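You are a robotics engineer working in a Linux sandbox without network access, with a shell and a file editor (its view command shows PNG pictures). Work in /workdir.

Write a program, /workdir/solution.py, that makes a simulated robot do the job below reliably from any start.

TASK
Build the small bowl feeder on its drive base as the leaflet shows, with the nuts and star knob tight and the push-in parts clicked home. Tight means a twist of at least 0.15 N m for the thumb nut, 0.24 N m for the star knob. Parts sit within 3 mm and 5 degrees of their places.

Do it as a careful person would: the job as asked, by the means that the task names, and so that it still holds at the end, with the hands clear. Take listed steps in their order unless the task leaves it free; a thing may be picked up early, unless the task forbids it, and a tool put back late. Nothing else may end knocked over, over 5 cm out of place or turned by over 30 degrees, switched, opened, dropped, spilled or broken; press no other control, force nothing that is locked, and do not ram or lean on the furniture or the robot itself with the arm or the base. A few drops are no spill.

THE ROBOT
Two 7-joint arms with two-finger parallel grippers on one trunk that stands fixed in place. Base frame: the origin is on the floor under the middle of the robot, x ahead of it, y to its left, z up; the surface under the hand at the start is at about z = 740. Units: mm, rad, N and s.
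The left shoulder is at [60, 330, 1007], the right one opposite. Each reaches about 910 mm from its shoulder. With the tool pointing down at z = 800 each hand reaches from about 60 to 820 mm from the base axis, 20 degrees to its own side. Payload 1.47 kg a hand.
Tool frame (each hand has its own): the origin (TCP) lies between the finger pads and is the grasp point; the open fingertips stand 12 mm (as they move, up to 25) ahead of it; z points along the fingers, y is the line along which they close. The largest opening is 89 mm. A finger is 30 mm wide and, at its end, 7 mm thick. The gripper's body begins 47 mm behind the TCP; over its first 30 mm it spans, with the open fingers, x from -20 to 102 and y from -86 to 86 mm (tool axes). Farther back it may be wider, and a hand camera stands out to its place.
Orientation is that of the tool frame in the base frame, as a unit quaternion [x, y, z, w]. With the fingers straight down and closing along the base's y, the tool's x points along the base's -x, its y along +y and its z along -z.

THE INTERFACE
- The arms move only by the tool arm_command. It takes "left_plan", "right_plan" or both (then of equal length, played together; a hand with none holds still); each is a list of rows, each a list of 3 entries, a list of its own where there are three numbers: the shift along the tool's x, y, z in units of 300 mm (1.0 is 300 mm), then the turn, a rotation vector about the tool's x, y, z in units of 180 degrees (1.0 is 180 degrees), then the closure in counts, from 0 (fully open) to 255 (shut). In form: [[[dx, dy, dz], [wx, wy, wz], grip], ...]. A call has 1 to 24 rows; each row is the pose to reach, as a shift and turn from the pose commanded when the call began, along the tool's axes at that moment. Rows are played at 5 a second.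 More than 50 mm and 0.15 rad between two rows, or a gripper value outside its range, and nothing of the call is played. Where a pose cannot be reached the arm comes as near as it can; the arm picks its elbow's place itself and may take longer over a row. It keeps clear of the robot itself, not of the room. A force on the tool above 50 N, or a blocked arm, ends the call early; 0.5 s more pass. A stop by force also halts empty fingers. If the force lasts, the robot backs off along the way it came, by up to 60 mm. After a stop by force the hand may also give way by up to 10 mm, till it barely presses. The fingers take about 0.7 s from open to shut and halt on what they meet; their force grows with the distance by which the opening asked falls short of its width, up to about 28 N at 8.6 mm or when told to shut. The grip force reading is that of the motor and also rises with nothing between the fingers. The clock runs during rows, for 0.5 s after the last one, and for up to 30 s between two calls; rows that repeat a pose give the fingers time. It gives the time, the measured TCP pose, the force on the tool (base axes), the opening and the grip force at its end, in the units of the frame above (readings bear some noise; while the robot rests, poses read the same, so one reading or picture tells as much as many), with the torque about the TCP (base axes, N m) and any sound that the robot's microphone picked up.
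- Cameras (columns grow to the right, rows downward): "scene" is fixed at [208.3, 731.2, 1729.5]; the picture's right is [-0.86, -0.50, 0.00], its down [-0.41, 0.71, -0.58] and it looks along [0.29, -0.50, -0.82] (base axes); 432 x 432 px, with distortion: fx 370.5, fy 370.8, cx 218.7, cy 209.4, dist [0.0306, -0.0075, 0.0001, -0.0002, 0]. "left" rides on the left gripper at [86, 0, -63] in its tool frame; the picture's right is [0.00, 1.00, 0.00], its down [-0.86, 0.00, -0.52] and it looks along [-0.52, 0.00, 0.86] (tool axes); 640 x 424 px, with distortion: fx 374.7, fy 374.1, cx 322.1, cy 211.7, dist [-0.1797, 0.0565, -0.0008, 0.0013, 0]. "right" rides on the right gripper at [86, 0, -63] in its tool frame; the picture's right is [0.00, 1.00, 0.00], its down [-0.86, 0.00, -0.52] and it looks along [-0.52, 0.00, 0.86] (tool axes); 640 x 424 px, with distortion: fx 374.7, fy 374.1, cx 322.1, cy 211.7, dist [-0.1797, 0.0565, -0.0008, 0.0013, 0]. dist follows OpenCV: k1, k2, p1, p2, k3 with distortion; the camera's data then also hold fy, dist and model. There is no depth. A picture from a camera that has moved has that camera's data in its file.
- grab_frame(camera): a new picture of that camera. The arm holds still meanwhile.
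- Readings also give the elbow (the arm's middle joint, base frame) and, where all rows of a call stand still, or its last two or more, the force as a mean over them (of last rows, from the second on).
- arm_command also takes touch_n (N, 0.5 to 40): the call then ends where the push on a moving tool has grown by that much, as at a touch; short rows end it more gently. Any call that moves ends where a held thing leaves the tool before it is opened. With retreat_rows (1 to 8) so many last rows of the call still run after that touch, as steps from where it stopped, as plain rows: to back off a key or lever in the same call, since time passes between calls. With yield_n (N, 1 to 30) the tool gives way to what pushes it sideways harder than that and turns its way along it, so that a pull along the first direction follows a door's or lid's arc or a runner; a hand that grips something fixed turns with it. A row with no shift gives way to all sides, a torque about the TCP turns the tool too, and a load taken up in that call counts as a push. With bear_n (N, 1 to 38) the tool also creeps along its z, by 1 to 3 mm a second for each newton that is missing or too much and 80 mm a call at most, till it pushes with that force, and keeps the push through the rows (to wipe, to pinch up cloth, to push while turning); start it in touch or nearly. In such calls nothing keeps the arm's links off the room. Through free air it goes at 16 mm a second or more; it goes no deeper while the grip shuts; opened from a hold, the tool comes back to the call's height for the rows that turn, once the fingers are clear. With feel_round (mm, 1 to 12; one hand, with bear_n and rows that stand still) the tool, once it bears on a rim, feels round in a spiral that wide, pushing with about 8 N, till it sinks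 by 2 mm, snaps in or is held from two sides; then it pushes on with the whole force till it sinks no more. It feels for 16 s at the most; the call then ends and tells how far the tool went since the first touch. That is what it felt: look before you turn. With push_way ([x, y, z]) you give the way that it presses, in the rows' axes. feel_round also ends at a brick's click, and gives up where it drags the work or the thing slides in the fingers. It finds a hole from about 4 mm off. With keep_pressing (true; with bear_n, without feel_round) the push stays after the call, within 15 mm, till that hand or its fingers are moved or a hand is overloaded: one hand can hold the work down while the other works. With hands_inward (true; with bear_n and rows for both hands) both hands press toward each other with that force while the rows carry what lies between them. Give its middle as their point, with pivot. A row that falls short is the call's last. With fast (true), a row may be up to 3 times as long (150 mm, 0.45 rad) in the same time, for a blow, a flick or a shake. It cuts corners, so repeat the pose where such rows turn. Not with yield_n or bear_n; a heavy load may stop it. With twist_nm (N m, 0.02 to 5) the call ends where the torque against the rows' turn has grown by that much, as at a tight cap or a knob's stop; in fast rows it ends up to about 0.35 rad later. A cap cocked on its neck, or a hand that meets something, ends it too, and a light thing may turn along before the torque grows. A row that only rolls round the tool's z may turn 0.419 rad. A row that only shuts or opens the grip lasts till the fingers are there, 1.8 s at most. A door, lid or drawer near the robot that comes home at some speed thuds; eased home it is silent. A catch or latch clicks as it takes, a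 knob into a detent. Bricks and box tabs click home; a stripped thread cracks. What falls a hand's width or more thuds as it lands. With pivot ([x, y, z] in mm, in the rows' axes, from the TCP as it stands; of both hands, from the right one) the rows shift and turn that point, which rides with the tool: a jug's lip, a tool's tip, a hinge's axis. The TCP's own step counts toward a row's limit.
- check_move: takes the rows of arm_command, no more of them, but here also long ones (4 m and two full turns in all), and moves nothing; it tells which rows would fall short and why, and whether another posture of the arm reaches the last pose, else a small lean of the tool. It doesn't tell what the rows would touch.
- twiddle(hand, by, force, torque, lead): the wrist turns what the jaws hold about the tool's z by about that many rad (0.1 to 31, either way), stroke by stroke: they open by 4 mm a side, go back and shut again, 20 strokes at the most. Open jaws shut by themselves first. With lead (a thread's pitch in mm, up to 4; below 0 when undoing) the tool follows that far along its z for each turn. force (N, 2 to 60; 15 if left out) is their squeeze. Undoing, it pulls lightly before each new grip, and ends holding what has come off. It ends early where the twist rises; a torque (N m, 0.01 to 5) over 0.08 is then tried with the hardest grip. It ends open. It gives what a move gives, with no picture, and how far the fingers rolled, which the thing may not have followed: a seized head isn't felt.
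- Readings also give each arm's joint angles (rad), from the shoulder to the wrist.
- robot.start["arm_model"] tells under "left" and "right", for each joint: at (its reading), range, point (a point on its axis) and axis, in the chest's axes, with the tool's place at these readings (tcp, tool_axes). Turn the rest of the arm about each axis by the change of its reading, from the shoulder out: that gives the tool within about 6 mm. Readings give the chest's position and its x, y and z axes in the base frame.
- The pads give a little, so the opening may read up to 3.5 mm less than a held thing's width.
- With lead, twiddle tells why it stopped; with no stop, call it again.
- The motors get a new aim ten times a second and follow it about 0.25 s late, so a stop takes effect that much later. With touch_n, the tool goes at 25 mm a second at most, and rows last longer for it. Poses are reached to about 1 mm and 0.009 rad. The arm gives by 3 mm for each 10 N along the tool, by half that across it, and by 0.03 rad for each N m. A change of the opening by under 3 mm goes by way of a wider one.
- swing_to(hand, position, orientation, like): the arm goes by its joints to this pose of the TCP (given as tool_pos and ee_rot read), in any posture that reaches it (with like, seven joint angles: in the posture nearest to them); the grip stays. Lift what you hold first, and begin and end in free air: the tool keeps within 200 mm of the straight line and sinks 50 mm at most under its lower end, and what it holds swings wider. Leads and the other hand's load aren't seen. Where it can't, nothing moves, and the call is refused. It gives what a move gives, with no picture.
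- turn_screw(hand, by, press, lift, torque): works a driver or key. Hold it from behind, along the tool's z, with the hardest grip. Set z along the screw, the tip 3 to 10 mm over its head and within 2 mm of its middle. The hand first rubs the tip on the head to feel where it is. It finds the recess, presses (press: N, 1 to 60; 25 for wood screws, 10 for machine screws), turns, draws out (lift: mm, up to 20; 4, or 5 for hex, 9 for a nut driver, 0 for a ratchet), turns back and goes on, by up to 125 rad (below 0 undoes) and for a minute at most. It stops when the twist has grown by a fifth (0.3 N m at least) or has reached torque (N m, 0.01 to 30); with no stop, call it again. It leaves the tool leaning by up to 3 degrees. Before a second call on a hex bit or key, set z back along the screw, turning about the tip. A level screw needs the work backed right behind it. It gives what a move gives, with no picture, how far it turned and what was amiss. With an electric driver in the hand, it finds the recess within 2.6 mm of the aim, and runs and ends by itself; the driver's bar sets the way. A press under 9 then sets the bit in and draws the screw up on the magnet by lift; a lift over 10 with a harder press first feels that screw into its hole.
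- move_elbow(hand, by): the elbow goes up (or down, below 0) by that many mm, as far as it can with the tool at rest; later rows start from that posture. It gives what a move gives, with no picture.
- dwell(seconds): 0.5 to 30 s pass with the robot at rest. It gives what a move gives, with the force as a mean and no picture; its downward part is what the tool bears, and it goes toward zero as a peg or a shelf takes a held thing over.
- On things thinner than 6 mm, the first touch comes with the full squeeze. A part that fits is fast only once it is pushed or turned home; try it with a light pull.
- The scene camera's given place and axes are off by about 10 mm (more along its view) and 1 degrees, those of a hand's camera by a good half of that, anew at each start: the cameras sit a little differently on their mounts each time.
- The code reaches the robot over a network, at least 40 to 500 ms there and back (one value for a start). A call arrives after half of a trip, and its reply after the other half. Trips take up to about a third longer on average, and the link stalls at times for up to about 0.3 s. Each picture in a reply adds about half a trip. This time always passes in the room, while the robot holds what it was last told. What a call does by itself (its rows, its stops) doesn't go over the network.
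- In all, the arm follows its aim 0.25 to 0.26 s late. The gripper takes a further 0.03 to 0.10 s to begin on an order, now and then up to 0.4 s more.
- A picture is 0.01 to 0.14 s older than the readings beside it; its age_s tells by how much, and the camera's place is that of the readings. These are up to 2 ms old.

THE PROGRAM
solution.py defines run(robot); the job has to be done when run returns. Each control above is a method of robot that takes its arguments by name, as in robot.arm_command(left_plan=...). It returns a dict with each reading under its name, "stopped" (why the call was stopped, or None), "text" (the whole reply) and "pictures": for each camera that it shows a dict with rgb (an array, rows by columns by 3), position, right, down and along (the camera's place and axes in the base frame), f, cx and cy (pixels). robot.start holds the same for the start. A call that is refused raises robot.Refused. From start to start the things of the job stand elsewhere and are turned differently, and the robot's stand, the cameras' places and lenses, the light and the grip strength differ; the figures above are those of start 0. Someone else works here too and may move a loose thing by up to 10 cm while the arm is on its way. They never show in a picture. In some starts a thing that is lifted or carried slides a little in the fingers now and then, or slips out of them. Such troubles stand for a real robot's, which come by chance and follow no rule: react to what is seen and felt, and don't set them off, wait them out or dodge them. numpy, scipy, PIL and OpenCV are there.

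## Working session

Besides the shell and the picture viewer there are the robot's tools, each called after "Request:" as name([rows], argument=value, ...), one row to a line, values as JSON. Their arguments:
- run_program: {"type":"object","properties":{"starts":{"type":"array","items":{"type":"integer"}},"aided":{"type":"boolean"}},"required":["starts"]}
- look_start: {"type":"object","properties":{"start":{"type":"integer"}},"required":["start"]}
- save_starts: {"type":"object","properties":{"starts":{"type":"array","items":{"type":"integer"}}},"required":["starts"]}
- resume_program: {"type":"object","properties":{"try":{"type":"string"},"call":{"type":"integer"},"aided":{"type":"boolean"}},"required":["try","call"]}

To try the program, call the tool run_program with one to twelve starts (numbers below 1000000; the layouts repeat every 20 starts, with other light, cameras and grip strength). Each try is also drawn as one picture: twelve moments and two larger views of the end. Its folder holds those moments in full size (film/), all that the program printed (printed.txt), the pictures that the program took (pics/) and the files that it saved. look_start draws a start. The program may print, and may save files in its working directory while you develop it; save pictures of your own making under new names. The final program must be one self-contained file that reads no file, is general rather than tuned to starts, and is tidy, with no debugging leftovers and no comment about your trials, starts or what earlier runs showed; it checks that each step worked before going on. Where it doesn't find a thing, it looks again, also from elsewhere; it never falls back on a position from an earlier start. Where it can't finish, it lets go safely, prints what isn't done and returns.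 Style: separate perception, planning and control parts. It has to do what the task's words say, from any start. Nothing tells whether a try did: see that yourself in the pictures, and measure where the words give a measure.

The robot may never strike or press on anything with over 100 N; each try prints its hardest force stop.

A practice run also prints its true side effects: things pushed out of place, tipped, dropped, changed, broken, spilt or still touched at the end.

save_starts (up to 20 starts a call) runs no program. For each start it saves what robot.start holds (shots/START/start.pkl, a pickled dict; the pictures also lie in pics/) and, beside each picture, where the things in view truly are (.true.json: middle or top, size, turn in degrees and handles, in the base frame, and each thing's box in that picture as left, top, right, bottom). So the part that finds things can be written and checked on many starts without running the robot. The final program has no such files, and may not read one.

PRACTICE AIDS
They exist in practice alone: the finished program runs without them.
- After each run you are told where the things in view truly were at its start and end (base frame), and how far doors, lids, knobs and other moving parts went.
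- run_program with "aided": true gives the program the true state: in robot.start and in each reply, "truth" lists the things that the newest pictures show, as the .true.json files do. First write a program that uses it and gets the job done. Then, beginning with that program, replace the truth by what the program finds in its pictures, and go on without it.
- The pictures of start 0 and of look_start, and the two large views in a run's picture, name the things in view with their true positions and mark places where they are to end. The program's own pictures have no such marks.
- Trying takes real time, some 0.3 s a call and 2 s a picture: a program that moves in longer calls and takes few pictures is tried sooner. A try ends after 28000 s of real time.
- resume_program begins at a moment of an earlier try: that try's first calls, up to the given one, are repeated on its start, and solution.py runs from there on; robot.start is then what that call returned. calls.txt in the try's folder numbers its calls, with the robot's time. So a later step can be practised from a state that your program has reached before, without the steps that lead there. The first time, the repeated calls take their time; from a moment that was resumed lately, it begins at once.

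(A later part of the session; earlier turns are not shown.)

```bash
cd /workdir && ls && wc -l src/*.py solution.py && cat src/55_clearance.py
```

```text
dev
pics
runs
shots
solution.py
src
start0
v
    92 src/00_head.py
   104 src/10_solids.py
   145 src/20_kit.py
    75 src/22_leaflet.py
    25 src/25_gripper.py
   162 src/30_views.py
   202 src/35_edges.py
   249 src/40_search.py
   101 src/50_kinematics.py
   171 src/55_clearance.py
   215 src/60_grasps.py
   217 src/70_hand.py
   175 src/80_bench.py
   313 src/85_builder.py
  2266 solution.py
  4512 total
LEAST_GAPS = np.array([0.8, 1.5, 3, 4, 4, 5, 5, 8, 5, 6, 5])       # round each of the hand's boxes
AMPLE_GAP = 23.0


def crowding(gaps):
    """The cost of the gaps round the hand's boxes. It rises steeply under the least, which are for when nothing else will do."""
    cost = 1.5 * (1 - gaps / (2.5 * LEAST_GAPS + 3)).clip(0) + 10 * (1 - gaps / LEAST_GAPS).clip(0)
    return np.where((gaps >= np.maximum(0.8, LEAST_GAPS / 3)).all(-1), cost.sum(-1), np.inf)


@cache
def hand_points(opening, spacing=np.inf):
    """For each of the hand's boxes its corners, or a lattice of points through it, in the tool's frame."""
    lattices = [np.array(list(itertools.product(*(np.linspace(low, high, int((high - low) / spacing) + 2)
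                                                  for low, high in box.reshape(3, 2))))) for box in gripper_boxes(opening)]
    return [np.vstack([points, points * [1, -1, 1]]) for points in lattices]


def table_gaps(tools, width):
    """How high each of the hand's boxes stays above the table, from open to shut on a width."""
    corners = np.hstack([hand_points(width), hand_points(width + SPARE_OPENING)])
    return np.einsum("nj,bkj->nbk", tools[:, 2, :3], corners).min(2) + tools[:, 2, 3:] - TABLE_Z


def box_distances(points, opening):
    """How far each of some points in the tool's frame is from each of the hand's boxes."""
    boxes, points = gripper_boxes(opening)[..., None], (points[:, 0], np.abs(points[:, 1]), points[:, 2])
    return np.sqrt(sum(np.maximum(boxes[:, 2 * k] - along, along - boxes[:, 2 * k + 1]).clip(0) ** 2 for k, along in enumerate(points)))


def box_gaps(points, opening):
    """How near points in the tool's frame come to each of the hand's boxes, up to where it ceases to matter."""
    return box_distances(points[points[:, 2] < fingertip(opening) + 8], opening).min(1, initial=AMPLE_GAP)


class Obstacles:
    """The surfaces that a hand has to keep off, as points and as a map of heights."""
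    CELL, CORNER, CELLS = 4.0, np.array([0.0, -900.0]), np.array([300, 450])
    CUBE, LINK_RADIUS = 16.0, 46.0

    def __init__(self, things):
        self.points = np.vstack([place(thing.pose, thing.shape.skin) for thing in things] + [np.zeros((1, 3))])
        heights = np.full(self.CELLS, TABLE_Z, np.float32)
        np.maximum.at(heights, self.cells(self.points), self.points[:, 2])
        self.maps = {0: heights}

    def cells(self, points):
        return tuple(np.moveaxis(((points[..., :2] - self.CORNER) / self.CELL).clip(0, self.CELLS - 1).astype(int), -1, 0))

    def height(self, points, within):
        """The height of the tallest thing within a distance of each point."""
        if within not in self.maps:
            size = 2 * round(within / self.CELL) + 1
            self.maps[within] = cv2.dilate(self.maps[0], cv2.getStructuringElement(cv2.MORPH_ELLIPSE, (size, size)))
        return self.maps[within][self.cells(points)]

    @cached_property
    def cubes(self):
        """The middles of the cubes of the room that hold points, and the number of each point's cube."""
        cubes = self.points // self.CUBE
        _, firsts, numbers = np.unique(cubes @ [1, 1e3, 1e6], return_index=True, return_inverse=True)
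        return (cubes[firsts] + 0.5) * self.CUBE, numbers

    def gaps(self, tool, opening):
        (middles, numbers), into = self.cubes, inverse(tool)
        near = box_distances(place(into, middles), opening).min(0) < AMPLE_GAP + self.CUBE * np.sqrt(0.75)
        return box_gaps(place(into, self.points[near[numbers]]), opening)

    @cached_property
    def tree(self):
        return KDTree(self.points[::2], balanced_tree=False)

    def link_gaps(self, arm, joints):
        """For each posture, how far the forearm and the wrist's cross joint keep clear, up to 30 mm."""
        _, points, axes = arm.forward(joints)
        wrist, forearm, cross = points[:, 5], axes[:, 4], axes[:, 5]
        forearm = forearm * ((points[:, 3] - wrist) * forearm).sum(1, keepdims=True)
        spine = np.vstack([np.linspace(wrist, wrist + forearm, 14), np.linspace(wrist - 35 * cross, wrist + 35 * cross, 4)])
        gaps = np.minimum(self.tree.query(spine, distance_upper_bound=self.LINK_RADIUS + 30)[0], spine[..., 2] - TABLE_Z)
        return (gaps.min(0) - self.LINK_RADIUS).clip(max=30)


def straight(start, goal, step, turn_step=0.12):
    """Poses along the direct way, the goal included."""
    turn = rotation_vector(inverse(start) @ goal)
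    count = max(1, int(np.ceil(max(distance(start, goal) / step, np.linalg.norm(turn) / turn_step))))
    return [shifted(start @ pose(turn=turn * k / count), (goal[:3, 3] - start[:3, 3]) * k / count)
            for k in range(1, count + 1)]


def paced(way, step):
    """A way as poses that are at most a step, and a row's turn, apart."""
    dense = [way[0]] + [tool for start, goal in itertools.pairwise(way) for tool in straight(start, goal, 4, 0.02)]
    rows = dense[:1]
    for tool, following in itertools.pairwise(dense):
        if distance(rows[-1], following) > step or np.linalg.norm(rotation_vector(inverse(rows[-1]) @ following)) > 0.13:
            rows.append(tool)
    return rows[1:] + dense[-1:]


def sweep(arm, start, goal, bulge, easing):
    """Poses round the shoulder from one pose to another, swerving aside and leaning less on the way."""
    ends = np.array([[*arm.polar(tool), *rotation_vector(upright(yaw=-tool_yaw(tool)) @ tool @ pose(turn=(0, -PI, 0))), tool[2, 3]]
                     for tool in (start, goal)])
    chord, change = goal[:3, 3] - start[:3, 3], np.abs(ends[1] - ends[0])
    turning = change[0] + change[2] + change[3:6].sum() + 3 * easing * np.abs(ends[:, 3:6]).max()
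    count = int((np.hypot(*chord[:2]) + 2 * abs(bulge)) / 20 + turning / 0.1) + 2
    way, arch = np.linspace(*ends, count), np.sin(np.linspace(0, PI, count))[:, None]
    bearing, reach, roll = way[:, :3].T
    positions = np.c_[arm.shoulder[0] + reach * np.cos(bearing), arm.shoulder[1] + reach * np.sin(bearing), way[:, 6]]
    turns = (Rotation.from_rotvec(np.outer(bearing + roll + PI, UP)) * Rotation.from_rotvec(way[:, 3:6] * (1 - easing * arch))
             * Rotation.from_rotvec([0, PI, 0]))
    return poses_of(turns.as_matrix(), positions + bulge * arch * unit(np.cross(UP, chord)))


def lifted(way, needs):
    """A way raised to the heights that it needs, in one climb and one descent."""
    along = np.r_[0, np.cumsum(np.linalg.norm(np.diff(way[:, :2, 3], axis=0), axis=1))]
    needs = needs.copy()
    needs[[0, -1]] = np.maximum(needs, way[:, 2, 3])[[0, -1]]
    needs = np.minimum(np.maximum.accumulate(needs), np.maximum.accumulate(needs[::-1])[::-1])
    way = way.copy()
    way[:, 2, 3] = (needs - 1.3 * np.abs(along[:, None] - along)).max(1)
    return way


def plan_route(arm, obstacles, table, start, goal, openings, load=None, headroom=120.0):
    """The way between two poses, each with its opening, without the upright legs at its ends; None if there is none.

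    An empty hand keeps some headroom over the table, and tips where it would not reach so far.
    A load goes low and round things where it can, so that it would not fall far."""
    body = np.vstack(hand_points(round(max(openings)), 22.0))
    if load:
        body, headroom = np.vstack([body, place(load.pose, load.shape.skin[::4]), place(load.pose, load.shape.corners)]), 0
    side, over = (14, 14) if load else (22, 22)
    routes = []
    for easing, bulge in itertools.product((0, 1), (0, 60, -60, 130, -130, 220, -220)):
        if abs(bulge) > 0.7 * distance(start, goal):
            continue
        way = sweep(arm, start, goal, bulge, easing)
        points = body @ way[:, :3, :3].mT + way[:, None, :3, 3]
        floor = np.maximum(obstacles.height(points, side) + over, TABLE_Z + headroom)
        way = lifted(way, way[:, 2, 3] + (floor - points[..., 2]).max(1))
        track = np.concatenate([[start], way, [goal]]) @ (load.pose if load else np.eye(4))
        track, harm = track[:, :3, 3], 1.0
        if load:
            near_edge = ((track[:, :2] < table[0] + 70) | (track[:, :2] > table[1] - 70)).any(1)
            harm = (1 + (track[:, 2] - TABLE_Z) / 100 + 2 * (obstacles.height(track, side) > TABLE_Z + 5) + 2 * near_edge)[1:]
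        routes.append((np.sum(harm * np.linalg.norm(np.diff(track, axis=0), axis=1)) * (1 + easing), way))
    for _, way in sorted(routes, key=lambda route: route[0]):
        far, way = arm.overreach(way) > 0, arm.tipped(way, 0.0 if load else 0.35)
        joints, possible = arm.solve(way)
        legs = straight(start, way[0], 20)[1:], straight(goal, way[-1], 20)[1:]
        if (possible[1:].all() and np.abs(np.diff(joints, axis=0)).max() < 0.7 and obstacles.link_gaps(arm, joints)[1:].min() > 0
                and all(obstacles.gaps(tool, max(openings)).min() > 6 for tool in way[far])
                and all(obstacles.gaps(tool, opening).min() > 0.5 for leg, opening in zip(legs, openings) for tool in leg)):
            return way
    return None


def viewpoints(arm, obstacles, target, span, roll):
    """Poses that the arm can take with its camera aimed at a point, from about a span away."""
    bearing = np.arctan2(*(target - arm.shoulder)[1::-1])
    tools = []
    for farther, lean in itertools.product((0, 60, 120), (0, -0.25, 0.2, -0.5, 0.45, -0.8)):
        tool = pointing_down((0, 0, 0), bearing + PI + roll, lean)
        tools.append(shifted(tool, target - place(tool @ MOUNT, (0, 0, span + farther))))
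    tools = np.array(tools)
    points = np.vstack(hand_points(FULL_OPENING, 22.0)) @ tools[:, :3, :3].mT + tools[:, None, :3, 3]
    clear = (points[..., 2] - obstacles.height(points, 22).clip(TABLE_Z + 70)).min(1) > 25
    return tools[arm.solve(tools)[1] & clear]
```

```bash
cd /workdir && cat src/35_edges.py; cat /tmp/a.py; cat dev/fake.py
```

```text
def hidden(points, eye, thing):
    """Which of the points a thing hides from the eye."""
    sight, middle = unit(points - eye), thing.middle - eye
    near = np.linalg.norm(np.cross(sight, middle), axis=1) < thing.shape.extent + 1
    result = np.zeros(len(points), bool)
    if near.any():
        into = inverse(thing.pose)
        points, eye = place(into, points[near]), place(into, eye)
        result[near] = np.any([solid.hides(points, eye) for solid in thing.shape.solids], 0)
    return result


def share_hidden(thing, eye, others):
    """The share of a thing's corners that other things hide from the eye."""
    return np.any([hidden(place(thing.pose, thing.shape.corners), eye, other) for other in others], 0).mean()


def edge_points(thing, view, others):
    """Points a few pixels apart on the visible edges of a thing, and the edges' directions."""
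    edges = thing.shape.edges
    sight = place(inverse(thing.pose), view.eye) - edges[:, :3]
    edges = edges[(edges[:, 6:9] * sight).sum(1) * (edges[:, 9:] * sight).sum(1) <= 0]
    starts, ends = place(thing.pose, edges[:, :3]), place(thing.pose, edges[:, 3:6])
    lengths = np.linalg.norm(view.project(starts) - view.project(ends), axis=1)
    counts = np.clip(np.round(lengths / 3), 1, 60).astype(int)
    which = np.repeat(np.arange(len(edges)), counts)
    part = (np.arange(len(which)) + 0.5 - (np.cumsum(counts) - counts)[which]) / counts[which]
    points = starts[which] + part[:, None] * (ends - starts)[which]
    keep = view.inside(view.project(points), 6)
    for cover in [thing, view.fingers, *others]:
        keep[keep] = ~hidden(points[keep], view.eye, cover)
    return points[keep], unit(ends - starts)[which[keep]], np.minimum(lengths / counts / 3, 1)[which[keep]]


def contrast_across(view, pixels, across, steps):
    """The picture's contrast across each expected edge, at so many pixels from it."""
    lines, along = pixels[:, None] + steps[:, None] * across[:, None], across[:, ::-1] * [1, -1]
    change = sum(side * cv2.remap(view.rgb, (lines + (0.5 * side * across + k * along)[:, None]).astype(np.float32),
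                                  None, cv2.INTER_CUBIC, borderMode=cv2.BORDER_REPLICATE)
                 for side in (-1, 1) for k in (-1, 0, 1))
    return np.linalg.norm(change, axis=2) / 3


def common_shift(view, pixels, across, lengths, reach):
    """The shift in the picture that puts most of the expected edges on real ones."""
    contrast = contrast_across(view, pixels, across, np.arange(-3 * reach, 3 * reach + 1) / 2)
    shifts = np.mgrid[-reach:reach + 1, -reach:reach + 1].reshape(2, -1).T
    hits = np.take_along_axis(contrast / (contrast + 25), np.round(2 * across @ shifts.T + 3 * reach).astype(int), 1)
    return shifts[(lengths @ hits * (1 - 0.05 * (shifts ** 2).sum(1) / reach ** 2)).argmax()]


def seek_edges(view, pixels, across, doubt):
    """How far off the picture's edges lie, across the expected ones, and how clear they are."""
    steps = np.arange(-1, 1.001, 1 / 12) * (max(2.0, 2.2 * doubt) + 0.5)
    contrast = contrast_across(view, pixels, across, steps)
    before, peak, after = contrast[:, :-2], contrast[:, 1:-1], contrast[:, 2:]
    merit = ((peak >= before) & (peak > after)) * peak / (peak + 30) * np.exp(-0.5 * (steps[1:-1] / doubt) ** 2)
    best = np.arange(len(pixels)), merit.argmax(1)
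    fine = np.clip(0.5 * (before - after)[best] / np.minimum((before - 2 * peak + after)[best], -1e-6), -1, 1)
    clarity = np.where(merit[best] > 0, peak[best] ** 2 / (peak[best] ** 2 + 15.0 ** 2), 0)
    return steps[1:-1][best[1]] + fine * (steps[1] - steps[0]), clarity


@dataclass
class EdgeMatch:
    """A thing's edges as measured in one picture."""
    view: View
    points: np.ndarray
    slopes: np.ndarray      # pixels across the edge for each mm that its point moves
    misses: np.ndarray
    clarity: np.ndarray
    lengths: np.ndarray     # the share of edge that each point stands for

    @property
    def hits(self):
        return self.clarity * np.exp(-(self.misses / 1.2) ** 2)

    def influence(self, frame):
        """How the edges shift with a shift along, and a turn about, the axes of a frame."""
        return np.c_[self.slopes @ frame[:3, :3], np.cross(self.points - frame[:3, 3], self.slopes) @ frame[:3, :3]]


def match_edges(thing, views, others, doubt):
    """With a doubt of over 3 pixels, the edges are first sought all together."""
    matches = []
    for view in views:
        points, directions, lengths = edge_points(thing, view, others)
        if len(points) >= 8:
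            pixels = view.project(points)
            across = unit(view.project(points + 0.1 * directions) - pixels)[:, ::-1] * [-1, 1]
            slopes = ((view.project(points + 0.1 * np.eye(3)[:, None]) - pixels) * across).sum(2).T / 0.1
            shift = common_shift(view, pixels, across, lengths, doubt) if doubt > 3 else np.zeros(2)
            misses, clarity = seek_edges(view, pixels + shift, across, min(doubt, 2.5))
            matches.append(EdgeMatch(view, points, slopes, misses + across @ shift, clarity, lengths))
    return matches


def robust_step(influence, matches, doubt, leeway, so_far):
    """The change that best explains the edges' misses, held back by each value's leeway."""
    misses = np.concatenate([match.misses for match in matches])
    trust = np.concatenate([match.clarity * match.lengths for match in matches])
    stiffness, step = 1 / np.maximum(leeway, 1e-6) ** 2, np.zeros(len(leeway))
    for tolerance in np.geomspace(2 * doubt, 0.8 * min(doubt, 2.5), 6):
        weighted = influence.T * trust / (1 + ((misses - influence @ step) / tolerance) ** 2) ** 2
        step = np.linalg.solve(weighted @ influence + np.diag(stiffness), weighted @ misses - stiffness * so_far)
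    return step


ON_TABLE = np.array([20, 20, 0, 0, 0, 0.3])
FREE = np.array([5, 5, 5, 0.2, 0.2, 0.2])
MOUNT_LEEWAY = np.array([4, 4, 7, 0.012, 0.012, 0.012])


def refine(thing, views, others, leeway=ON_TABLE, pivot=None, doubts=(5, 2, 1.5, 1, 1)):
    """Moves a thing till its edges lie on those of the pictures.

    The leeway tells how far it may shift along and turn about the pivot's axes, or else its own.
    The score is the share of its visible edges that the pictures show."""
    if pivot is None:
        pivot, leeway = thing.pose @ pose(thing.shape.centre), leeway * [1, 1, 1, 1, 1, thing.shape.fold > 0]
    thing, so_far = replace(thing, score=0.0, seen=0.0), np.zeros(6)
    for doubt in doubts:
        matches = match_edges(thing, views, others, doubt)
        if not matches:
            return thing
        step = robust_step(np.vstack([match.influence(pivot) for match in matches]), matches, doubt, leeway, so_far)
        so_far += step
        thing.pose = pivot @ pose(step[:3], step[3:]) @ inverse(pivot) @ thing.pose
        pivot = shifted(pivot, pivot[:3, :3] @ step[:3])
    lengths = np.concatenate([match.lengths for match in matches])
    hits = np.concatenate([match.hits for match in matches])
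    thing.score, thing.seen = lengths @ hits / lengths.sum(), 3 * lengths.sum()
    return thing


def refine_height(thing, views, others, rises):
    """Fits of a thing that can only have moved up or down, each from another height."""
    return [refine(replace(thing, pose=shifted(thing.pose, rise * UP)), views, others, 3 * np.eye(6)[2], pose(thing.middle))
            for rise in rises]


def refine_seated(thing, views, others):
    """Fits a part that rests in its seat, where it has a little play; a tall one may lean there."""
    lean = 0.02 * (thing.shape.height > 80)
    return refine(thing, views, others, np.array([1, 1, 0, lean, lean, 0.1 * (thing.shape.fold > 0)]), thing.pose)


def refine_placed(part, views, others, seat, spins):
    """Fits a part that has been put upright into its seat, though maybe not all the way, or spun by some angles."""
    height = part.pose[2, 3] - seat[2, 3]
    fits = [fit for spin in spins for fit in refine_height(
        replace(part, pose=upright(*seat[:3, 3], yaw_of(part.pose) + spin)), views, others, (height, 0, 6))]
    seen = max(fits, key=lambda fit: fit.score - 0.002 * abs(fit.pose[2, 3] - part.pose[2, 3]))
    if abs(seen.pose[2, 3] - seat[2, 3]) < 1.8:
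        seen.pose[2, 3] = seat[2, 3]
    return refine_seated(seen, views, others)


def refine_askew(part, views, others):
    """Fits a part that may have come to sit askew."""
    leans = [replace(part, pose=part.pose @ pose(turn=lean)) for lean in np.vstack([[0, 0, 0], circle(0.12, 0, sides=4)])]
    return max((refine(leaning, views, others, FREE / 2, doubts=(4, 2, 1.5, 1, 1)) for leaning in leans), key=lambda fit: fit.score)


def telling_edges(thing, rival, views, others):
    """How far the pictures bear out those edges of a thing that a rival pose of it lacks; below 0 they speak against it."""
    evidence = 0.0
    for match in match_edges(thing, views, others, 1):
        pixels, theirs = match.view.project(match.points), match.view.project(edge_points(rival, match.view, others)[0])
        own = np.linalg.norm(pixels[:, None] - theirs, axis=2).min(1, initial=99) > 4
        evidence += (own * match.lengths) @ (match.hits - 0.3)
    return evidence


def reversed_fit(thing, views, others):
    """The fit of a thing the other way round, if the pictures speak for that; else None."""
    for rival in thing.reversals():
        rival = refine(rival, views, others, np.array([2, 2, 0, 0, 0, 0]), pose(thing.middle), (4, 2, 1.5, 1, 1))
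        if rival.score > thing.score - 0.05 and telling_edges(rival, thing, views, others) > telling_edges(thing, rival, views, others) + 2:
            return rival
    return None


def calibrate(things, views, others, doubts):
    """Corrects the places of things on the table together with how the cameras sit on their mounts."""
    cameras = list(dict.fromkeys(view.camera for view in views))
    leeway = np.r_[np.tile(MOUNT_LEEWAY, len(cameras)), np.tile(ON_TABLE, len(things))]
    for doubt in doubts:
        matches, rows = [], []
        for k, thing in enumerate(things, len(cameras)):
            for match in match_edges(thing, views, [other for other in things + others if other is not thing], doubt):
                row = np.zeros((len(match.misses), len(leeway) // 6, 6))
                row[:, cameras.index(match.view.camera)] = -match.influence(match.view.frame)
                row[:, k] = match.influence(thing.pose)
                matches.append(match)
                rows.append(row.reshape(len(row), -1))
        so_far = np.r_[np.ravel([[c.offset[:3, 3], rotation_vector(c.offset)] for c in cameras]), np.zeros(6 * len(things))]
        steps = robust_step(np.vstack(rows), matches, doubt, leeway, so_far).reshape(-1, 2, 3)
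        for camera, step in zip(cameras, steps):
            camera.offset = camera.offset @ pose(*step)
        for thing, step in zip(things, steps[len(cameras):]):
            thing.pose = thing.pose @ pose(*step)
import sys; sys.path.insert(0,'/workdir/dev')
from fake import *
meta=pickle.load(open('/workdir/runs/024_start26/meta.pkl','rb'))
for k in (79,80,81,82,83,84): print(k,meta[k-1]['hand'],meta[k-1]['call'],meta[k-1]['tool'][:3,3],np.degrees(tool_yaw(meta[k-1]['tool'])),meta[k-1]['opening'])
b=from_run('024_start26',84)
step=[s for s in b.steps if s.shape is SENSOR][0]; part=b.part_for(step)
p,s=b.choose(step,part); h=b.hands[p.arm]; print(h.side,p.pick,p.grasp.opening,p.grasp.standoff,p.cost)
b.link.reading['right_gripper_width']=88.8
goal=backed_off(p.pick,p.grasp.standoff)
way=b.bench.route(h,goal,p.grasp.opening)
rows=[];end=h.tool
for leg in (way[:1],way[1:],[goal]):
    r=paced([end,*leg],44); rows+=r+r[-1:]*(len(r)>1); end=r[-1]
O=Obstacles(b.bench.known()); OP=Obstacles([t for t in b.bench.things if t.shape is POST])
J,ok=h.arm.solve(np.array(rows)); lg=O.link_gaps(h.arm,J)
for k,t in enumerate(rows): print(k+1,t[:3,3].round(),round(np.degrees(tool_yaw(t))),O.gaps(t,26).min().round(),OP.gaps(t,22).round(),OP.gaps(t,88.8).min().round())
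from off import *
class Fake:
    def __init__(s,n):
        s.start=pickle.load(open('/workdir/shots/%d/start.pkl'%(n%20),'rb'))
def builder(n,things,table):
    b=Builder(Fake(n)); b.link.reading=dict(b.link.reading)
    for h in b.hands.values():
        b.link.reading[h.side+'_tool_pos']=h.arm.waiting[:3,3]; b.link.reading[h.side+'_ee_rot']=Rotation.from_matrix(h.arm.waiting[:3,:3]).as_quat()
    b.bench.things=things; b.bench.table=table; b.bench.base=[t for t in things if t.shape is BASE][0]
    for step in b.steps:
        c=[t for t in things if t.shape is step.shape and t.fitted and distance(t.pose,b.bench.base.pose@step.seat)<8]
        if c: b.parts[step]=c[0]
    return b
def from_run(name,pic=None):
    m=pickle.load(open('/workdir/runs/%s/meta.pkl'%name,'rb'))[-1 if pic is None else pic-1]
    return builder(int(name.split('start')[1]),[Thing(BYNAME[a],p,fitted=c) for a,p,c,d in m['things'] if a in BYNAME],m['table'])
def lean(T): return round(np.degrees(np.arccos(-T[2,2].clip(-1,1)))*np.sign(-T[2,0] or 1))
def show(b,step,part):
    t0=time.time()
    p,s=b.choose(step,part)
    if p: return '%s cost %.1f grip %.1f lean %d skew %d %s %.1fs'%('seat' if s else 'table',p.cost,p.grasp.cost,lean(p.pick),np.degrees(np.arcsin(p.pick[2,1])),b.hands[p.arm].side[0],time.time()-t0)
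    return 'NONE %.1fs'%(time.time()-t0)
```

```bash
cd /workdir && cat src/85_builder.py src/80_bench.py
```

```text
class Builder:
    """Works through the leaflet. Each round looks at where the step's part is and does what comes next for it."""
    ROUNDS = 14             # for any one step
    AWKWARD = 7.0           # the cost above which a part is rather set down on the way

    def __init__(self, robot):
        self.link = Link(robot)
        self.hands = {hand.arm: hand for hand in (Hand(self.link, side) for side in ("left", "right"))}
        self.bench, self.steps = Bench(list(self.hands.values())), leaflet_steps()
        self.parts, self.fast = {}, set()       # each step's part; the steps whose part has clicked or is tight
        self.failures, self.missing = [], set()
        # The parts that were last set down on the way, pressed on, and found to offer no grip.
        self.staged = self.pressed = self.beyond_grip = None

    def undone(self):
        return [step for step in self.steps if step not in self.parts or not self.parts[step].fitted or self.parts[step].lost]

    def build(self):
        for hand in self.hands.values():
            hand.swing(hand.arm.waiting)
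        self.bench.survey()
        rounds = Counter()
        while self.undone() or self.found_wanting():
            step = self.undone()[0]
            rounds[step] += 1
            if rounds[step] > self.ROUNDS:
                raise Stuck(f"the {step.shape.name} could not be fitted")
            try:
                self.find_lost(self.part_for(step))
                if step is self.undone()[0]:
                    self.advance(step, self.parts[step])
            except Trouble as trouble:
                print(f"{step.shape.name}: {trouble}; trying again")

    def found_wanting(self):
        """Looks the finished feeder over, and tells whether a part has come out of its place."""
        views = self.bench.round_feeder(330, (2.1, 0.0, -2.1))
        self.bench.check_parts(views, self.bench.base.middle)
        return bool(self.undone())

    def find_lost(self, needed):
        """Looks for all lost parts, since the hands have to keep clear of them; only the one needed has to turn up."""
        for part in sorted(self.bench.things, key=lambda thing: thing is not needed):
            if part.lost and (part is needed or part not in self.missing):
                self.bench.relocate(part)
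                if part.lost:
                    self.missing.add(part)
            if needed.lost:
                raise Stuck(f"the {needed.shape.name} is nowhere to be seen")

    def part_for(self, step):
        if step not in self.parts:
            spare = [thing for thing in self.bench.things if thing.shape is step.shape and thing not in self.parts.values()]
            self.parts[step] = min(spare, key=lambda thing: (thing.lost, distance(thing.pose, self.seat(step))))
            self.failures, self.link.latched = [], False
        return self.parts[step]

    def seat(self, step):
        """Where a step's part belongs, given where the parts under it really are."""
        seat = self.bench.base.pose @ step.seat
        if not step.rests_on:
            return seat
        tops = [under.shape.corners[under.shape.corners[:, 2] > 0.5 * under.shape.height] for under in step.rests_on]
        ideal = np.vstack([place(self.bench.base.pose @ under.seat, top) for under, top in zip(step.rests_on, tops)])
        real = np.vstack([place(self.parts[under].pose, top) for under, top in zip(step.rests_on, tops)])
        turn = Rotation.align_vectors(real - real.mean(0), ideal - ideal.mean(0))[0]
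        position = real.mean(0) + turn.apply(seat[:3, 3] - ideal.mean(0))
        return upright(*position[:2], seat[2, 3], yaw_of(turn.as_matrix() @ seat[:3, :3]))

    def progress(self, step, part):
        """Whether a part has entered its seat, whether it sits square in it, and whether it is home."""
        seat = self.seat(step)
        *aside, height = part.pose[:3, 3] - seat[:3, 3]
        angle = np.arccos(part.pose[2, 2].clip(-1, 1)) if step.pitch else part.deviation(seat)[1]
        entered = np.hypot(*aside) < 3.5 and -3 < height < step.entry - 1.5 and angle < 0.2
        square = entered and np.hypot(*aside) < 2.2 and angle < 0.07
        return entered, square, square and abs(height) < 2

    def advance(self, step, part):
        entered, square, home = self.progress(step, part)
        if not entered:
            self.fast.discard(step)
        elif step.clicks and self.link.latched:
            self.fast.add(step)
        if home and (step in self.fast or not (step.clicks or step.pitch)):
            part.fitted, part.pose = True, self.aligned(step, part.pose)
            print(f"{step.shape.name}: fitted")
        elif entered and step.pitch:
            self.tighten(step, part)
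        elif square and step.clicks and part.score > 0.37 and self.pressed is not part:
            self.press_home(step, part)
        else:
            self.fetch(step, part)

    def aligned(self, step, actual):
        """Of the poses that look like the actual one, that nearest to the step's seat."""
        turn = yaw_of(self.seat(step)) - yaw_of(actual)
        return actual @ upright(yaw=turn - (wrap(turn, 2 * PI / step.shape.fold) if step.shape.fold else 0))

    def planner(self, part):
        return Planner(list(self.hands), self.bench.table, self.bench.known(part), self.failures)

    def carry_route(self, part, plan, start, rise):
        load = self.hands[plan.arm].load or Thing(part.shape, inverse(plan.grasp.pose))
        return plan_route(plan.arm, Obstacles(self.bench.known(part)), self.bench.table, start, shifted(plan.goal, rise * UP),
                          (plan.grasp.pinch.width,) * 2, load)

    def workable(self, part, plans, rise, dearest=np.inf):
        """The first of the plans for which there are ways to the part and from there to its goal."""
        for plan in itertools.islice(itertools.takewhile(lambda plan: plan.cost < dearest, plans), 25):
            hand, hover = self.hands[plan.arm], backed_off(plan.pick, plan.grasp.standoff)
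            if (self.carry_route(part, plan, plan.pick, rise) is not None
                    and (hand.load or self.bench.route(hand, hover, plan.grasp.opening) is not None)):
                return plan
        return None

    def at_seat(self, step, part):
        return distance(part.pose, self.seat(step)) < step.entry and part.pose[2, 2] > 0.9

    def choose(self, step, part):
        """A plan for a part, if there is one, and whether it ends in the seat or on open table."""
        planner, seat = self.planner(part), self.seat(step)
        if self.at_seat(step, part) or part.shape.height > 150 or part.standing and self.staged is part:
            dearest = np.inf
        else:
            dearest = self.AWKWARD * part.standing
        for plans, to_seat, limit in ((planner.to_seat, True, dearest), (planner.to_table, False, np.inf), (planner.to_seat, True, np.inf)):
            plan = limit and self.workable(part, plans(part, seat), step.rise if to_seat else 14, limit)
            if plan:
                return plan, to_seat
        return None, False

    def fetch(self, step, part):
        """Takes a part to its seat or, if it cannot go there as it lies, stands it on open table."""
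        plan, to_seat = self.choose(step, part)
        if plan:
            self.beyond_grip = None
            self.transfer(step, part, plan, to_seat)
        elif self.beyond_grip is not part:
            self.beyond_grip, part.lost = part, True
            raise Trouble("there is no way to grip it")
        else:
            self.make_room(step, part)

    def make_room(self, step, part):
        """Moves aside the nearest of the loose parts round one that the hands cannot get at."""
        loose = [thing for thing in self.bench.known(part) if thing.shape in PINCHES and not thing.fitted]
        for other in sorted(loose, key=lambda thing: distance(thing.pose, part.pose)):
            if distance(other.pose, part.pose) < Planner.ELBOW_ROOM:
                plan = self.workable(other, self.planner(other).to_table(other, self.seat(step), clear_of=part), 14)
                if plan:
                    return self.transfer(step, other, plan, False)
        raise Stuck(f"the hands cannot get at the {part.shape.name}")

    def transfer(self, step, part, plan, to_seat):
        hand, sagging = self.hands[plan.arm], np.hypot(*(part.middle - plan.pick[:3, 3])[:2]) > 40
        at_seat = self.at_seat(step, part)
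        self.pick_up(part, plan)
        self.fast.discard(step)
        self.pressed, self.link.latched = None, self.link.latched and at_seat
        try:
            if to_seat:
                self.try_seat(step, part, plan, sagging)
            if hand.load:
                self.set_down(step, part, None if to_seat else plan, replace(plan.grasp, pose=inverse(hand.load.pose)), hand)
        except Slipped:
            part.pose, part.lost, hand.load = hand.tool @ hand.load.pose, True, None
            raise
        except Trouble:
            if hand.load:
                part.pose = hand.abandon()
            part.lost = True
            raise

    def pick_up(self, part, plan):
        hand, grasp = self.hands[plan.arm], plan.grasp
        self.failures.append(plan.pick)
        self.bench.travel(hand, backed_off(plan.pick, grasp.standoff), grasp.opening)
        goal = self.bench.confirm(part, hand) @ plan.pick
        if distance(goal, plan.pick) > 4:
            self.failures.pop()
            raise Trouble("it has been moved")
        try:
            hand.approach(goal)
            hand.grip(part.shape, grasp, goal)
        except Trouble:
            part.lost = len(self.failures) > 1
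            raise
        self.failures.pop()

    def carry(self, part, plan, rise, sagging):
        """Carries the load to a little over its goal, and looks how it hangs in the fingers there."""
        hand = self.hands[plan.arm]
        way = self.carry_route(part, plan, hand.tool, rise)
        if way is None:
            raise Trouble("there is no way to carry it")
        hand.follow(way[:1], way[1:], [shifted(plan.goal, rise * UP)])
        view = hand.look()
        hand.load = refine_held(hand.load, view, self.bench.table, self.bench.known(part), sagging)
        return view

    def try_seat(self, step, part, plan, sagging):
        """Carries the load to its seat and fits it there; if that fails it stays in the hand."""
        hand = self.hands[plan.arm]
        turn = inverse(self.seat(step)) @ plan.goal @ inverse(plan.grasp.pose)
        try:
            view = self.carry(part, plan, step.rise, sagging)
            if hand.load.deviation(inverse(plan.grasp.pose))[1] > 0.25 or not plan.grasp.fits(hand.opening):
                raise Trouble("it has shifted in the fingers")
            self.remeasure([view], part, [Thing(part.shape, hand.tool @ hand.load.pose)])
            hand.insert(self.seat(step) @ turn, step)
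        except Slipped:
            raise
        except Trouble as trouble:
            print(f"{step.shape.name}: {trouble}; setting it down")
            self.failures.append(plan.goal)
            return
        part.pose = hand.tool @ hand.load.pose
        hand.let_go(plan.grasp)
        self.inspect(step, part, hand)

    def set_down(self, step, part, plan, grasp, hand):
        """Stands the load on the table, by a plan or wherever there is room."""
        if plan is None:
            part.pose = hand.tool @ inverse(grasp.pose)
            plan = self.workable(part, self.planner(part).to_table(replace(part), self.seat(step), (hand, grasp)), 14)
        if plan is None:
            raise Trouble("there is no way to the table")
        self.carry(part, plan, 14, False)
        hand.feel(shifted(plan.goal, -1 * UP), 2.5, 2.5)
        released = hand.tool @ hand.load.pose
        part.pose, self.staged = released, part
        hand.let_go(grasp)
        part.pose = upright(*released[:2, 3], TABLE_Z, yaw_of(released))
        seen = refine(part, [hand.look()], self.bench.known(part), doubts=(12, 6, 3, 2, 1.5, 1, 1))
        part.pose, part.lost = seen.pose, released[2, 2] < 0.9 or seen.score < 0.42

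    def remeasure(self, views, part, covers=()):
        """Corrects the poses of the fitted parts that others are still to rest on."""
        for under in {under for step in self.undone() for under in step.rests_on} - set(self.undone()):
            thing = self.parts[under]
            seen = refine_seated(thing, views, self.bench.known(thing, *[part] * len(covers)) + list(covers))
            if seen.score > 0.33 and seen.seen > 200 and distance(seen.pose, thing.pose) < 2.5:
                thing.pose = halfway(thing.pose, seen.pose)

    def inspect(self, step, part, hand):
        """Looks how a part sits that has been let go of in its seat; if it may have caught askew, from more sides."""
        views, seat, others = [hand.look()], self.seat(step), self.bench.known(part)
        spins = (0, 0.35, -0.35) if step.pitch and part.shape.fold else (0,)
        seen = refine_placed(part, views, others, seat, spins)
        entered, _, home = self.progress(step, seen)
        if step.clicks or seen.score < 0.3 or not (entered if step.pitch else home):
            views += self.bench.looks_at(part.middle, 170 + part.shape.extent, (1.2, -1.2), [hand], part)
            seen = refine_placed(part, views, others, seat, spins)
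            askew, clicked = refine_askew(seen, views, others), step.clicks and self.link.latched
            seen = max(seen, askew, key=lambda fit: fit.score - 0.08 * (fit is askew) + 0.2 * (clicked and self.progress(step, fit)[2]))
        part.pose, part.score, part.lost = seen.pose, seen.score, seen.score < 0.27
        self.remeasure(views, part)

    def from_above(self, part, tools, grasp):
        """Brings the best hand over the best of some poses of the tool, as upright as its reach allows, and gives both."""
        planner = self.planner(part)
        choices = [(cost + 0.3 * abs(wrist) + distance(hand.tool, tool) / 300, hand, tool) for arm, hand in self.hands.items()
                   for tool, cost, wrist in planner.stances(arm.tipped(tools, 0.06), grasp, [arm], arm.HOVER_TIP)[arm]]
        for _, hand, tool in sorted(choices, key=lambda choice: choice[0]):
            hover = hand.arm.hover(tool, grasp.standoff)
            if self.bench.route(hand, hover, grasp.opening) is not None:
                self.bench.travel(hand, hover, grasp.opening)
                return hand, tool
        raise Trouble("no hand gets at it")

    def tighten(self, step, part):
        """Screws down a part that sits on its stud."""
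        seat, pinch = self.seat(step), PINCHES[part.shape][0]
        grasp = Grasp(part.shape, pinch, pointing_down(pinch.point + (fingertip(pinch.width) - pinch.depth + 1.5) * UP, 0), 0)
        at = upright(*seat[:2, 3], part.pose[2, 3], yaw_of(part.pose))
        hand, tool = self.from_above(part, at @ symmetries(part.shape) @ grasp.pose, grasp)
        hand.approach(tool)
        if hand.screw(shifted(tool, seat[:3, 3] - at[:3, 3]), step):
            self.fast.add(step)
        part.pose = upright(*seat[:3, 3], yaw_of(hand.tool @ inverse(grasp.pose)))
        hand.draw_back(grasp)
        self.inspect(step, part, hand)

    def press_home(self, step, part):
        """Presses on a part that has entered its seat but has not clicked."""
        seat, top = self.seat(step), (0, 0, part.shape.height)
        grasp = Grasp(part.shape, Pinch(top, "round", 0, 0), pointing_down(top + fingertip(0) * UP, 0), 0)
        hand, tool = self.from_above(part, upright(*part.pose[:3, 3]) @ symmetries(KNOB) @ grasp.pose, grasp)
        hand.press(shifted(tool, (seat[2, 3] - part.pose[2, 3]) * UP))
        self.pressed = part
        hand.draw_back(grasp)
        hand.set_fingers(60)
        self.inspect(step, part, hand)

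    def withdraw(self):
        """Takes both hands away, having let go of anything that they still hold."""
        for hand in self.hands.values():
            with suppress(Trouble):
                if hand.load:
                    hand.abandon()
                self.bench.park(hand)


def run(robot):
    builder = Builder(robot)
    try:
        builder.build()
    except (Trouble, Stuck) as trouble:
        print(f"Stopping: {trouble}.")
    builder.withdraw()
    undone = [step.shape.name for step in builder.undone()]
    print("Not fitted: " + ", ".join(undone) + "." if undone else "The feeder is built.")
# ======================================================================================
# The job
# ======================================================================================

class Bench:
    """What is known of the table and the things on it, and the looks that keep it true."""
    ROOM = np.array([[200.0, -800.0], [1060.0, 800.0]])
    # Parts are sought from the most telling to the least; those that look alike are sought together.
    GROUPS = [(FULL_RACK, BOWL, PLATE, COIL), (SPRING, SWITCH, RAIL, CONE), (RELAY, STAR, NUT, KNOB, SENSOR, FUSE)]

    def __init__(self, hands):
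        self.hands, self.table, self.things, self.base = hands, self.ROOM, [], None
        self.finds = []         # lost parts as they have been found again

    def known(self, *apart):
        return [thing for thing in self.things if not thing.lost and thing not in apart]

    def route(self, hand, goal, opening):
        obstacles = Obstacles(self.known())
        for headroom in (120, 40):
            way = plan_route(hand.arm, obstacles, self.table, hand.tool, goal, (hand.opening, opening), None, headroom)
            if way is not None:
                return way
        return None

    def travel(self, hand, goal, opening=FULL_OPENING):
        """Takes an empty hand to a pose, once the other is out of the way."""
        for other in self.hands:
            if other is not hand:
                self.park(other)
        self.go(hand, goal, opening)

    def go(self, hand, goal, opening):
        way = self.route(hand, goal, opening)
        if way is None:
            raise Trouble(f"the {hand.side} hand has no clear way")
        if distance(hand.tool, way[0]) > 15 and opening > hand.opening + 5:
            hand.follow(way[:1])
        hand.aim_fingers(opening)
        if abs(hand.read("joint angles")[2]) > 0.45:
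            hand.follow(way[:1], way[1:])
            hand.swing(way[-1])
            hand.follow([goal])
        else:
            hand.follow(way[:1], way[1:], [goal])

    def park(self, hand):
        if distance(hand.tool, hand.arm.waiting) > 20:
            try:
                self.go(hand, hand.arm.waiting, hand.opening)
            except Trouble:
                hand.play(straight(hand.tool, shifted(hand.tool, (TABLE_Z + 300 - hand.tool[2, 3]) * UP), 5), touch_n=10)
                hand.swing(hand.arm.waiting)

    def overview(self):
        """Pictures of the whole table from above everything on it."""
        views = []
        for hand in self.hands:
            for y, facing in ((386, 1), (66, 1), (254, -1), (574, -1)):
                self.travel(hand, pointing_down([510, y * hand.arm.side, 1080], facing * hand.arm.side * PI / 2))
                views.append(hand.look())
        return views

    def looks_at(self, target, span, rolls=(2.1, 0.0, -2.1), hands=None, subject=None):
        """Pictures of a point from several sides, each by the first hand that can; of a subject, only where it shows."""
        views, obstacles = [], Obstacles(self.known())
        hands = hands or sorted(self.hands, key=lambda hand: np.linalg.norm(hand.arm.shoulder - target))

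        def shows(tool):
            return subject is None or share_hidden(subject, (tool @ MOUNT)[:3, 3], self.known(subject)) < 0.6
        for roll in rolls:
            choices = ((hand, tool) for hand in hands for turned in (0, 0.45, -0.45)
                       for tool in viewpoints(hand.arm, obstacles, target, span, roll * hand.arm.side + turned)
                       if shows(tool) and self.route(hand, tool, FULL_OPENING) is not None)
            for hand, tool in itertools.islice(choices, 1):
                self.travel(hand, tool)
                views.append(hand.look())
        return views

    def second_looks(self):
        """Pictures of the table's quarters from other sides than in the overview."""
        corners = self.table.mean(0) + np.ptp(self.table, axis=0) * np.array([[-1, 1], [1, 1], [1, -1], [-1, -1]]) / [5, 4]
        return [view for corner in corners for view in self.looks_at(np.r_[corner, TABLE_Z], 400, (2.5, -0.5))]

    def find_base(self):
        """Finds the table and the drive base, and learns from the base how the cameras sit. Gives the pictures."""
        views = []
        for looks in (self.overview, self.second_looks):
            views += looks()
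            table, leaflet = find_bench(views)
            self.table, self.things = self.ROOM if table is None else table, [leaflet] if leaflet else []
            for self.base in Search(views, self.table, self.things).find({BASE: 1}, self.table, enough=0.2):
                calibrate([self.base], views, [], (16, 10, 6, 2))
                block_over = Thing(Shape("tall things", [block(*np.ptp(self.table, axis=0), 0, 185, "any")], "any"),
                                   upright(*self.table.mean(0), TABLE_Z))
                self.things += [block_over]
                for hand in self.hands[::-1]:
                    views += self.looks_at(place(self.base.pose, (-10, -45, 0)), 350, hands=[hand])
                calibrate([self.base], views, [], (16, 10, 6, 4, 2, 1.5, 1))
                self.table, leaflet = find_bench(views)
                self.things = [self.base, leaflet] if leaflet else [self.base]
                return views
        raise Trouble("the drive base is nowhere to be seen")

    def survey(self):
        """Finds all that is on the table. A part that is not seen stays on the list as lost."""
        views, lacking = self.find_base(), {FULL_RACK: 1, **LOOSE}
        for looks in (list, self.second_looks):
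            if any(lacking.values()):
                views += looks()
                search = Search(views, self.table, self.things)
                for group in self.GROUPS:
                    for thing in search.find({shape: lacking[shape] for shape in group if lacking[shape]}, self.table):
                        self.things.append(thing)
                        lacking[thing.shape] -= 1
        calibrate([thing for thing in self.things if thing.shape.plain], views,
                  [thing for thing in self.things if not thing.shape.plain], (2, 1, 1))
        for rack in [thing for thing in self.things if thing.shape is FULL_RACK]:
            rack.shape = RACK
            self.things += [Thing(shape, rack.pose @ at) for shape, at in IN_RACK]
        missing = [shape for shape, _ in IN_RACK] * lacking.pop(FULL_RACK) + [shape for shape in lacking for _ in range(lacking[shape])]
        self.things += [Thing(shape, upright(*self.table.mean(0), TABLE_Z), lost=True) for shape in missing]

    def relocate(self, part):
        """Looks for a lost part: round where it was last known, from more sides, and then all over the table.

        What has been taken for it twice in vain may be something else, and counts only if nothing better turns up."""
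        last = np.r_[part.middle[:2].clip(self.table[0] + 60, self.table[1] - 60), TABLE_Z + 30]
        anywhere = self.table - [[part.shape.extent, 0], [0, 0]]
        near = np.array([last[:2] - 250, last[:2] + 250]).clip(*anywhere)
        doubted = [a for a, b in itertools.combinations(self.finds, 2)
                   if a.shape is b.shape is part.shape and np.linalg.norm(a.middle - b.middle) < 6]
        views, part.fitted = [], False
        for looks, area in ((partial(self.looks_at, last, 340), near),
                            (partial(self.looks_at, last, 400, (-1.1, 1.1), self.hands[::-1]), anywhere),
                            (self.overview, anywhere), (self.second_looks, anywhere),
                            (partial(self.round_feeder, 260, (2.5, 1.5, 0.5, -0.5, -1.5, -2.5)), anywhere)):
            views += looks()
            self.check_parts(views, last)
            for found in Search(views, self.table, self.known() + doubted).find({part.shape: 1}, area, standing=False, enough=0.25):
                if not (found.standing and found.score > Search.SURE):
                    views += self.looks_at(found.middle, 220, subject=found)
                    found = Search(best_views(views, found, 5), self.table, self.known()).identify(part.shape, found.middle, False, [found])
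                if found.score > 0.36:
                    self.finds.append(found)
                    part.pose, part.score, part.lost = found.pose, found.score, False
                    return
        found = refine(part, best_views(views, part, 5), self.known(), ON_TABLE if part.standing else FREE)
        part.pose, part.score, part.lost = found.pose, found.score, found.score < 0.33 or found.seen < 300

    def round_feeder(self, span, rolls):
        return self.looks_at(place(self.base.pose, (-10, -60, 80)), span, rolls)

    def check_parts(self, views, spot):
        """Marks parts round a spot as lost if the pictures show that they have been knocked away."""
        for thing in self.known():
            if thing.shape in PINCHES and np.hypot(*(thing.middle - spot)[:2]) < 220:
                seen = refine(thing, best_views(views, thing, 3), self.known(thing), np.array([1, 1, 1, 0, 0, 0.02]), doubts=(2, 1))
                thing.lost = seen.seen > 250 and seen.score < 0.17

    def confirm(self, part, hand):
        """Looks at a part that the hand is about to grip, and corrects its pose. Gives the correction."""
        views, others = [hand.look()], self.known(part)
        if part.standing:
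            seen = refine(part, views, others, doubts=(8, 4, 2, 1.5, 1, 1))
        else:
            seen = refine(part, views, others, np.array([2, 2, 0, 0, 0, 0]), pose(part.middle))
        if seen.score < 0.3:
            part.lost = True
            raise Trouble(f"the {part.shape.name} is not where it was")
        if other_way := reversed_fit(seen, views, others):
            part.pose = other_way.pose
            raise Trouble(f"the {part.shape.name} lies the other way round")
        correction, part.pose = seen.pose @ inverse(part.pose), seen.pose
        return correction
```

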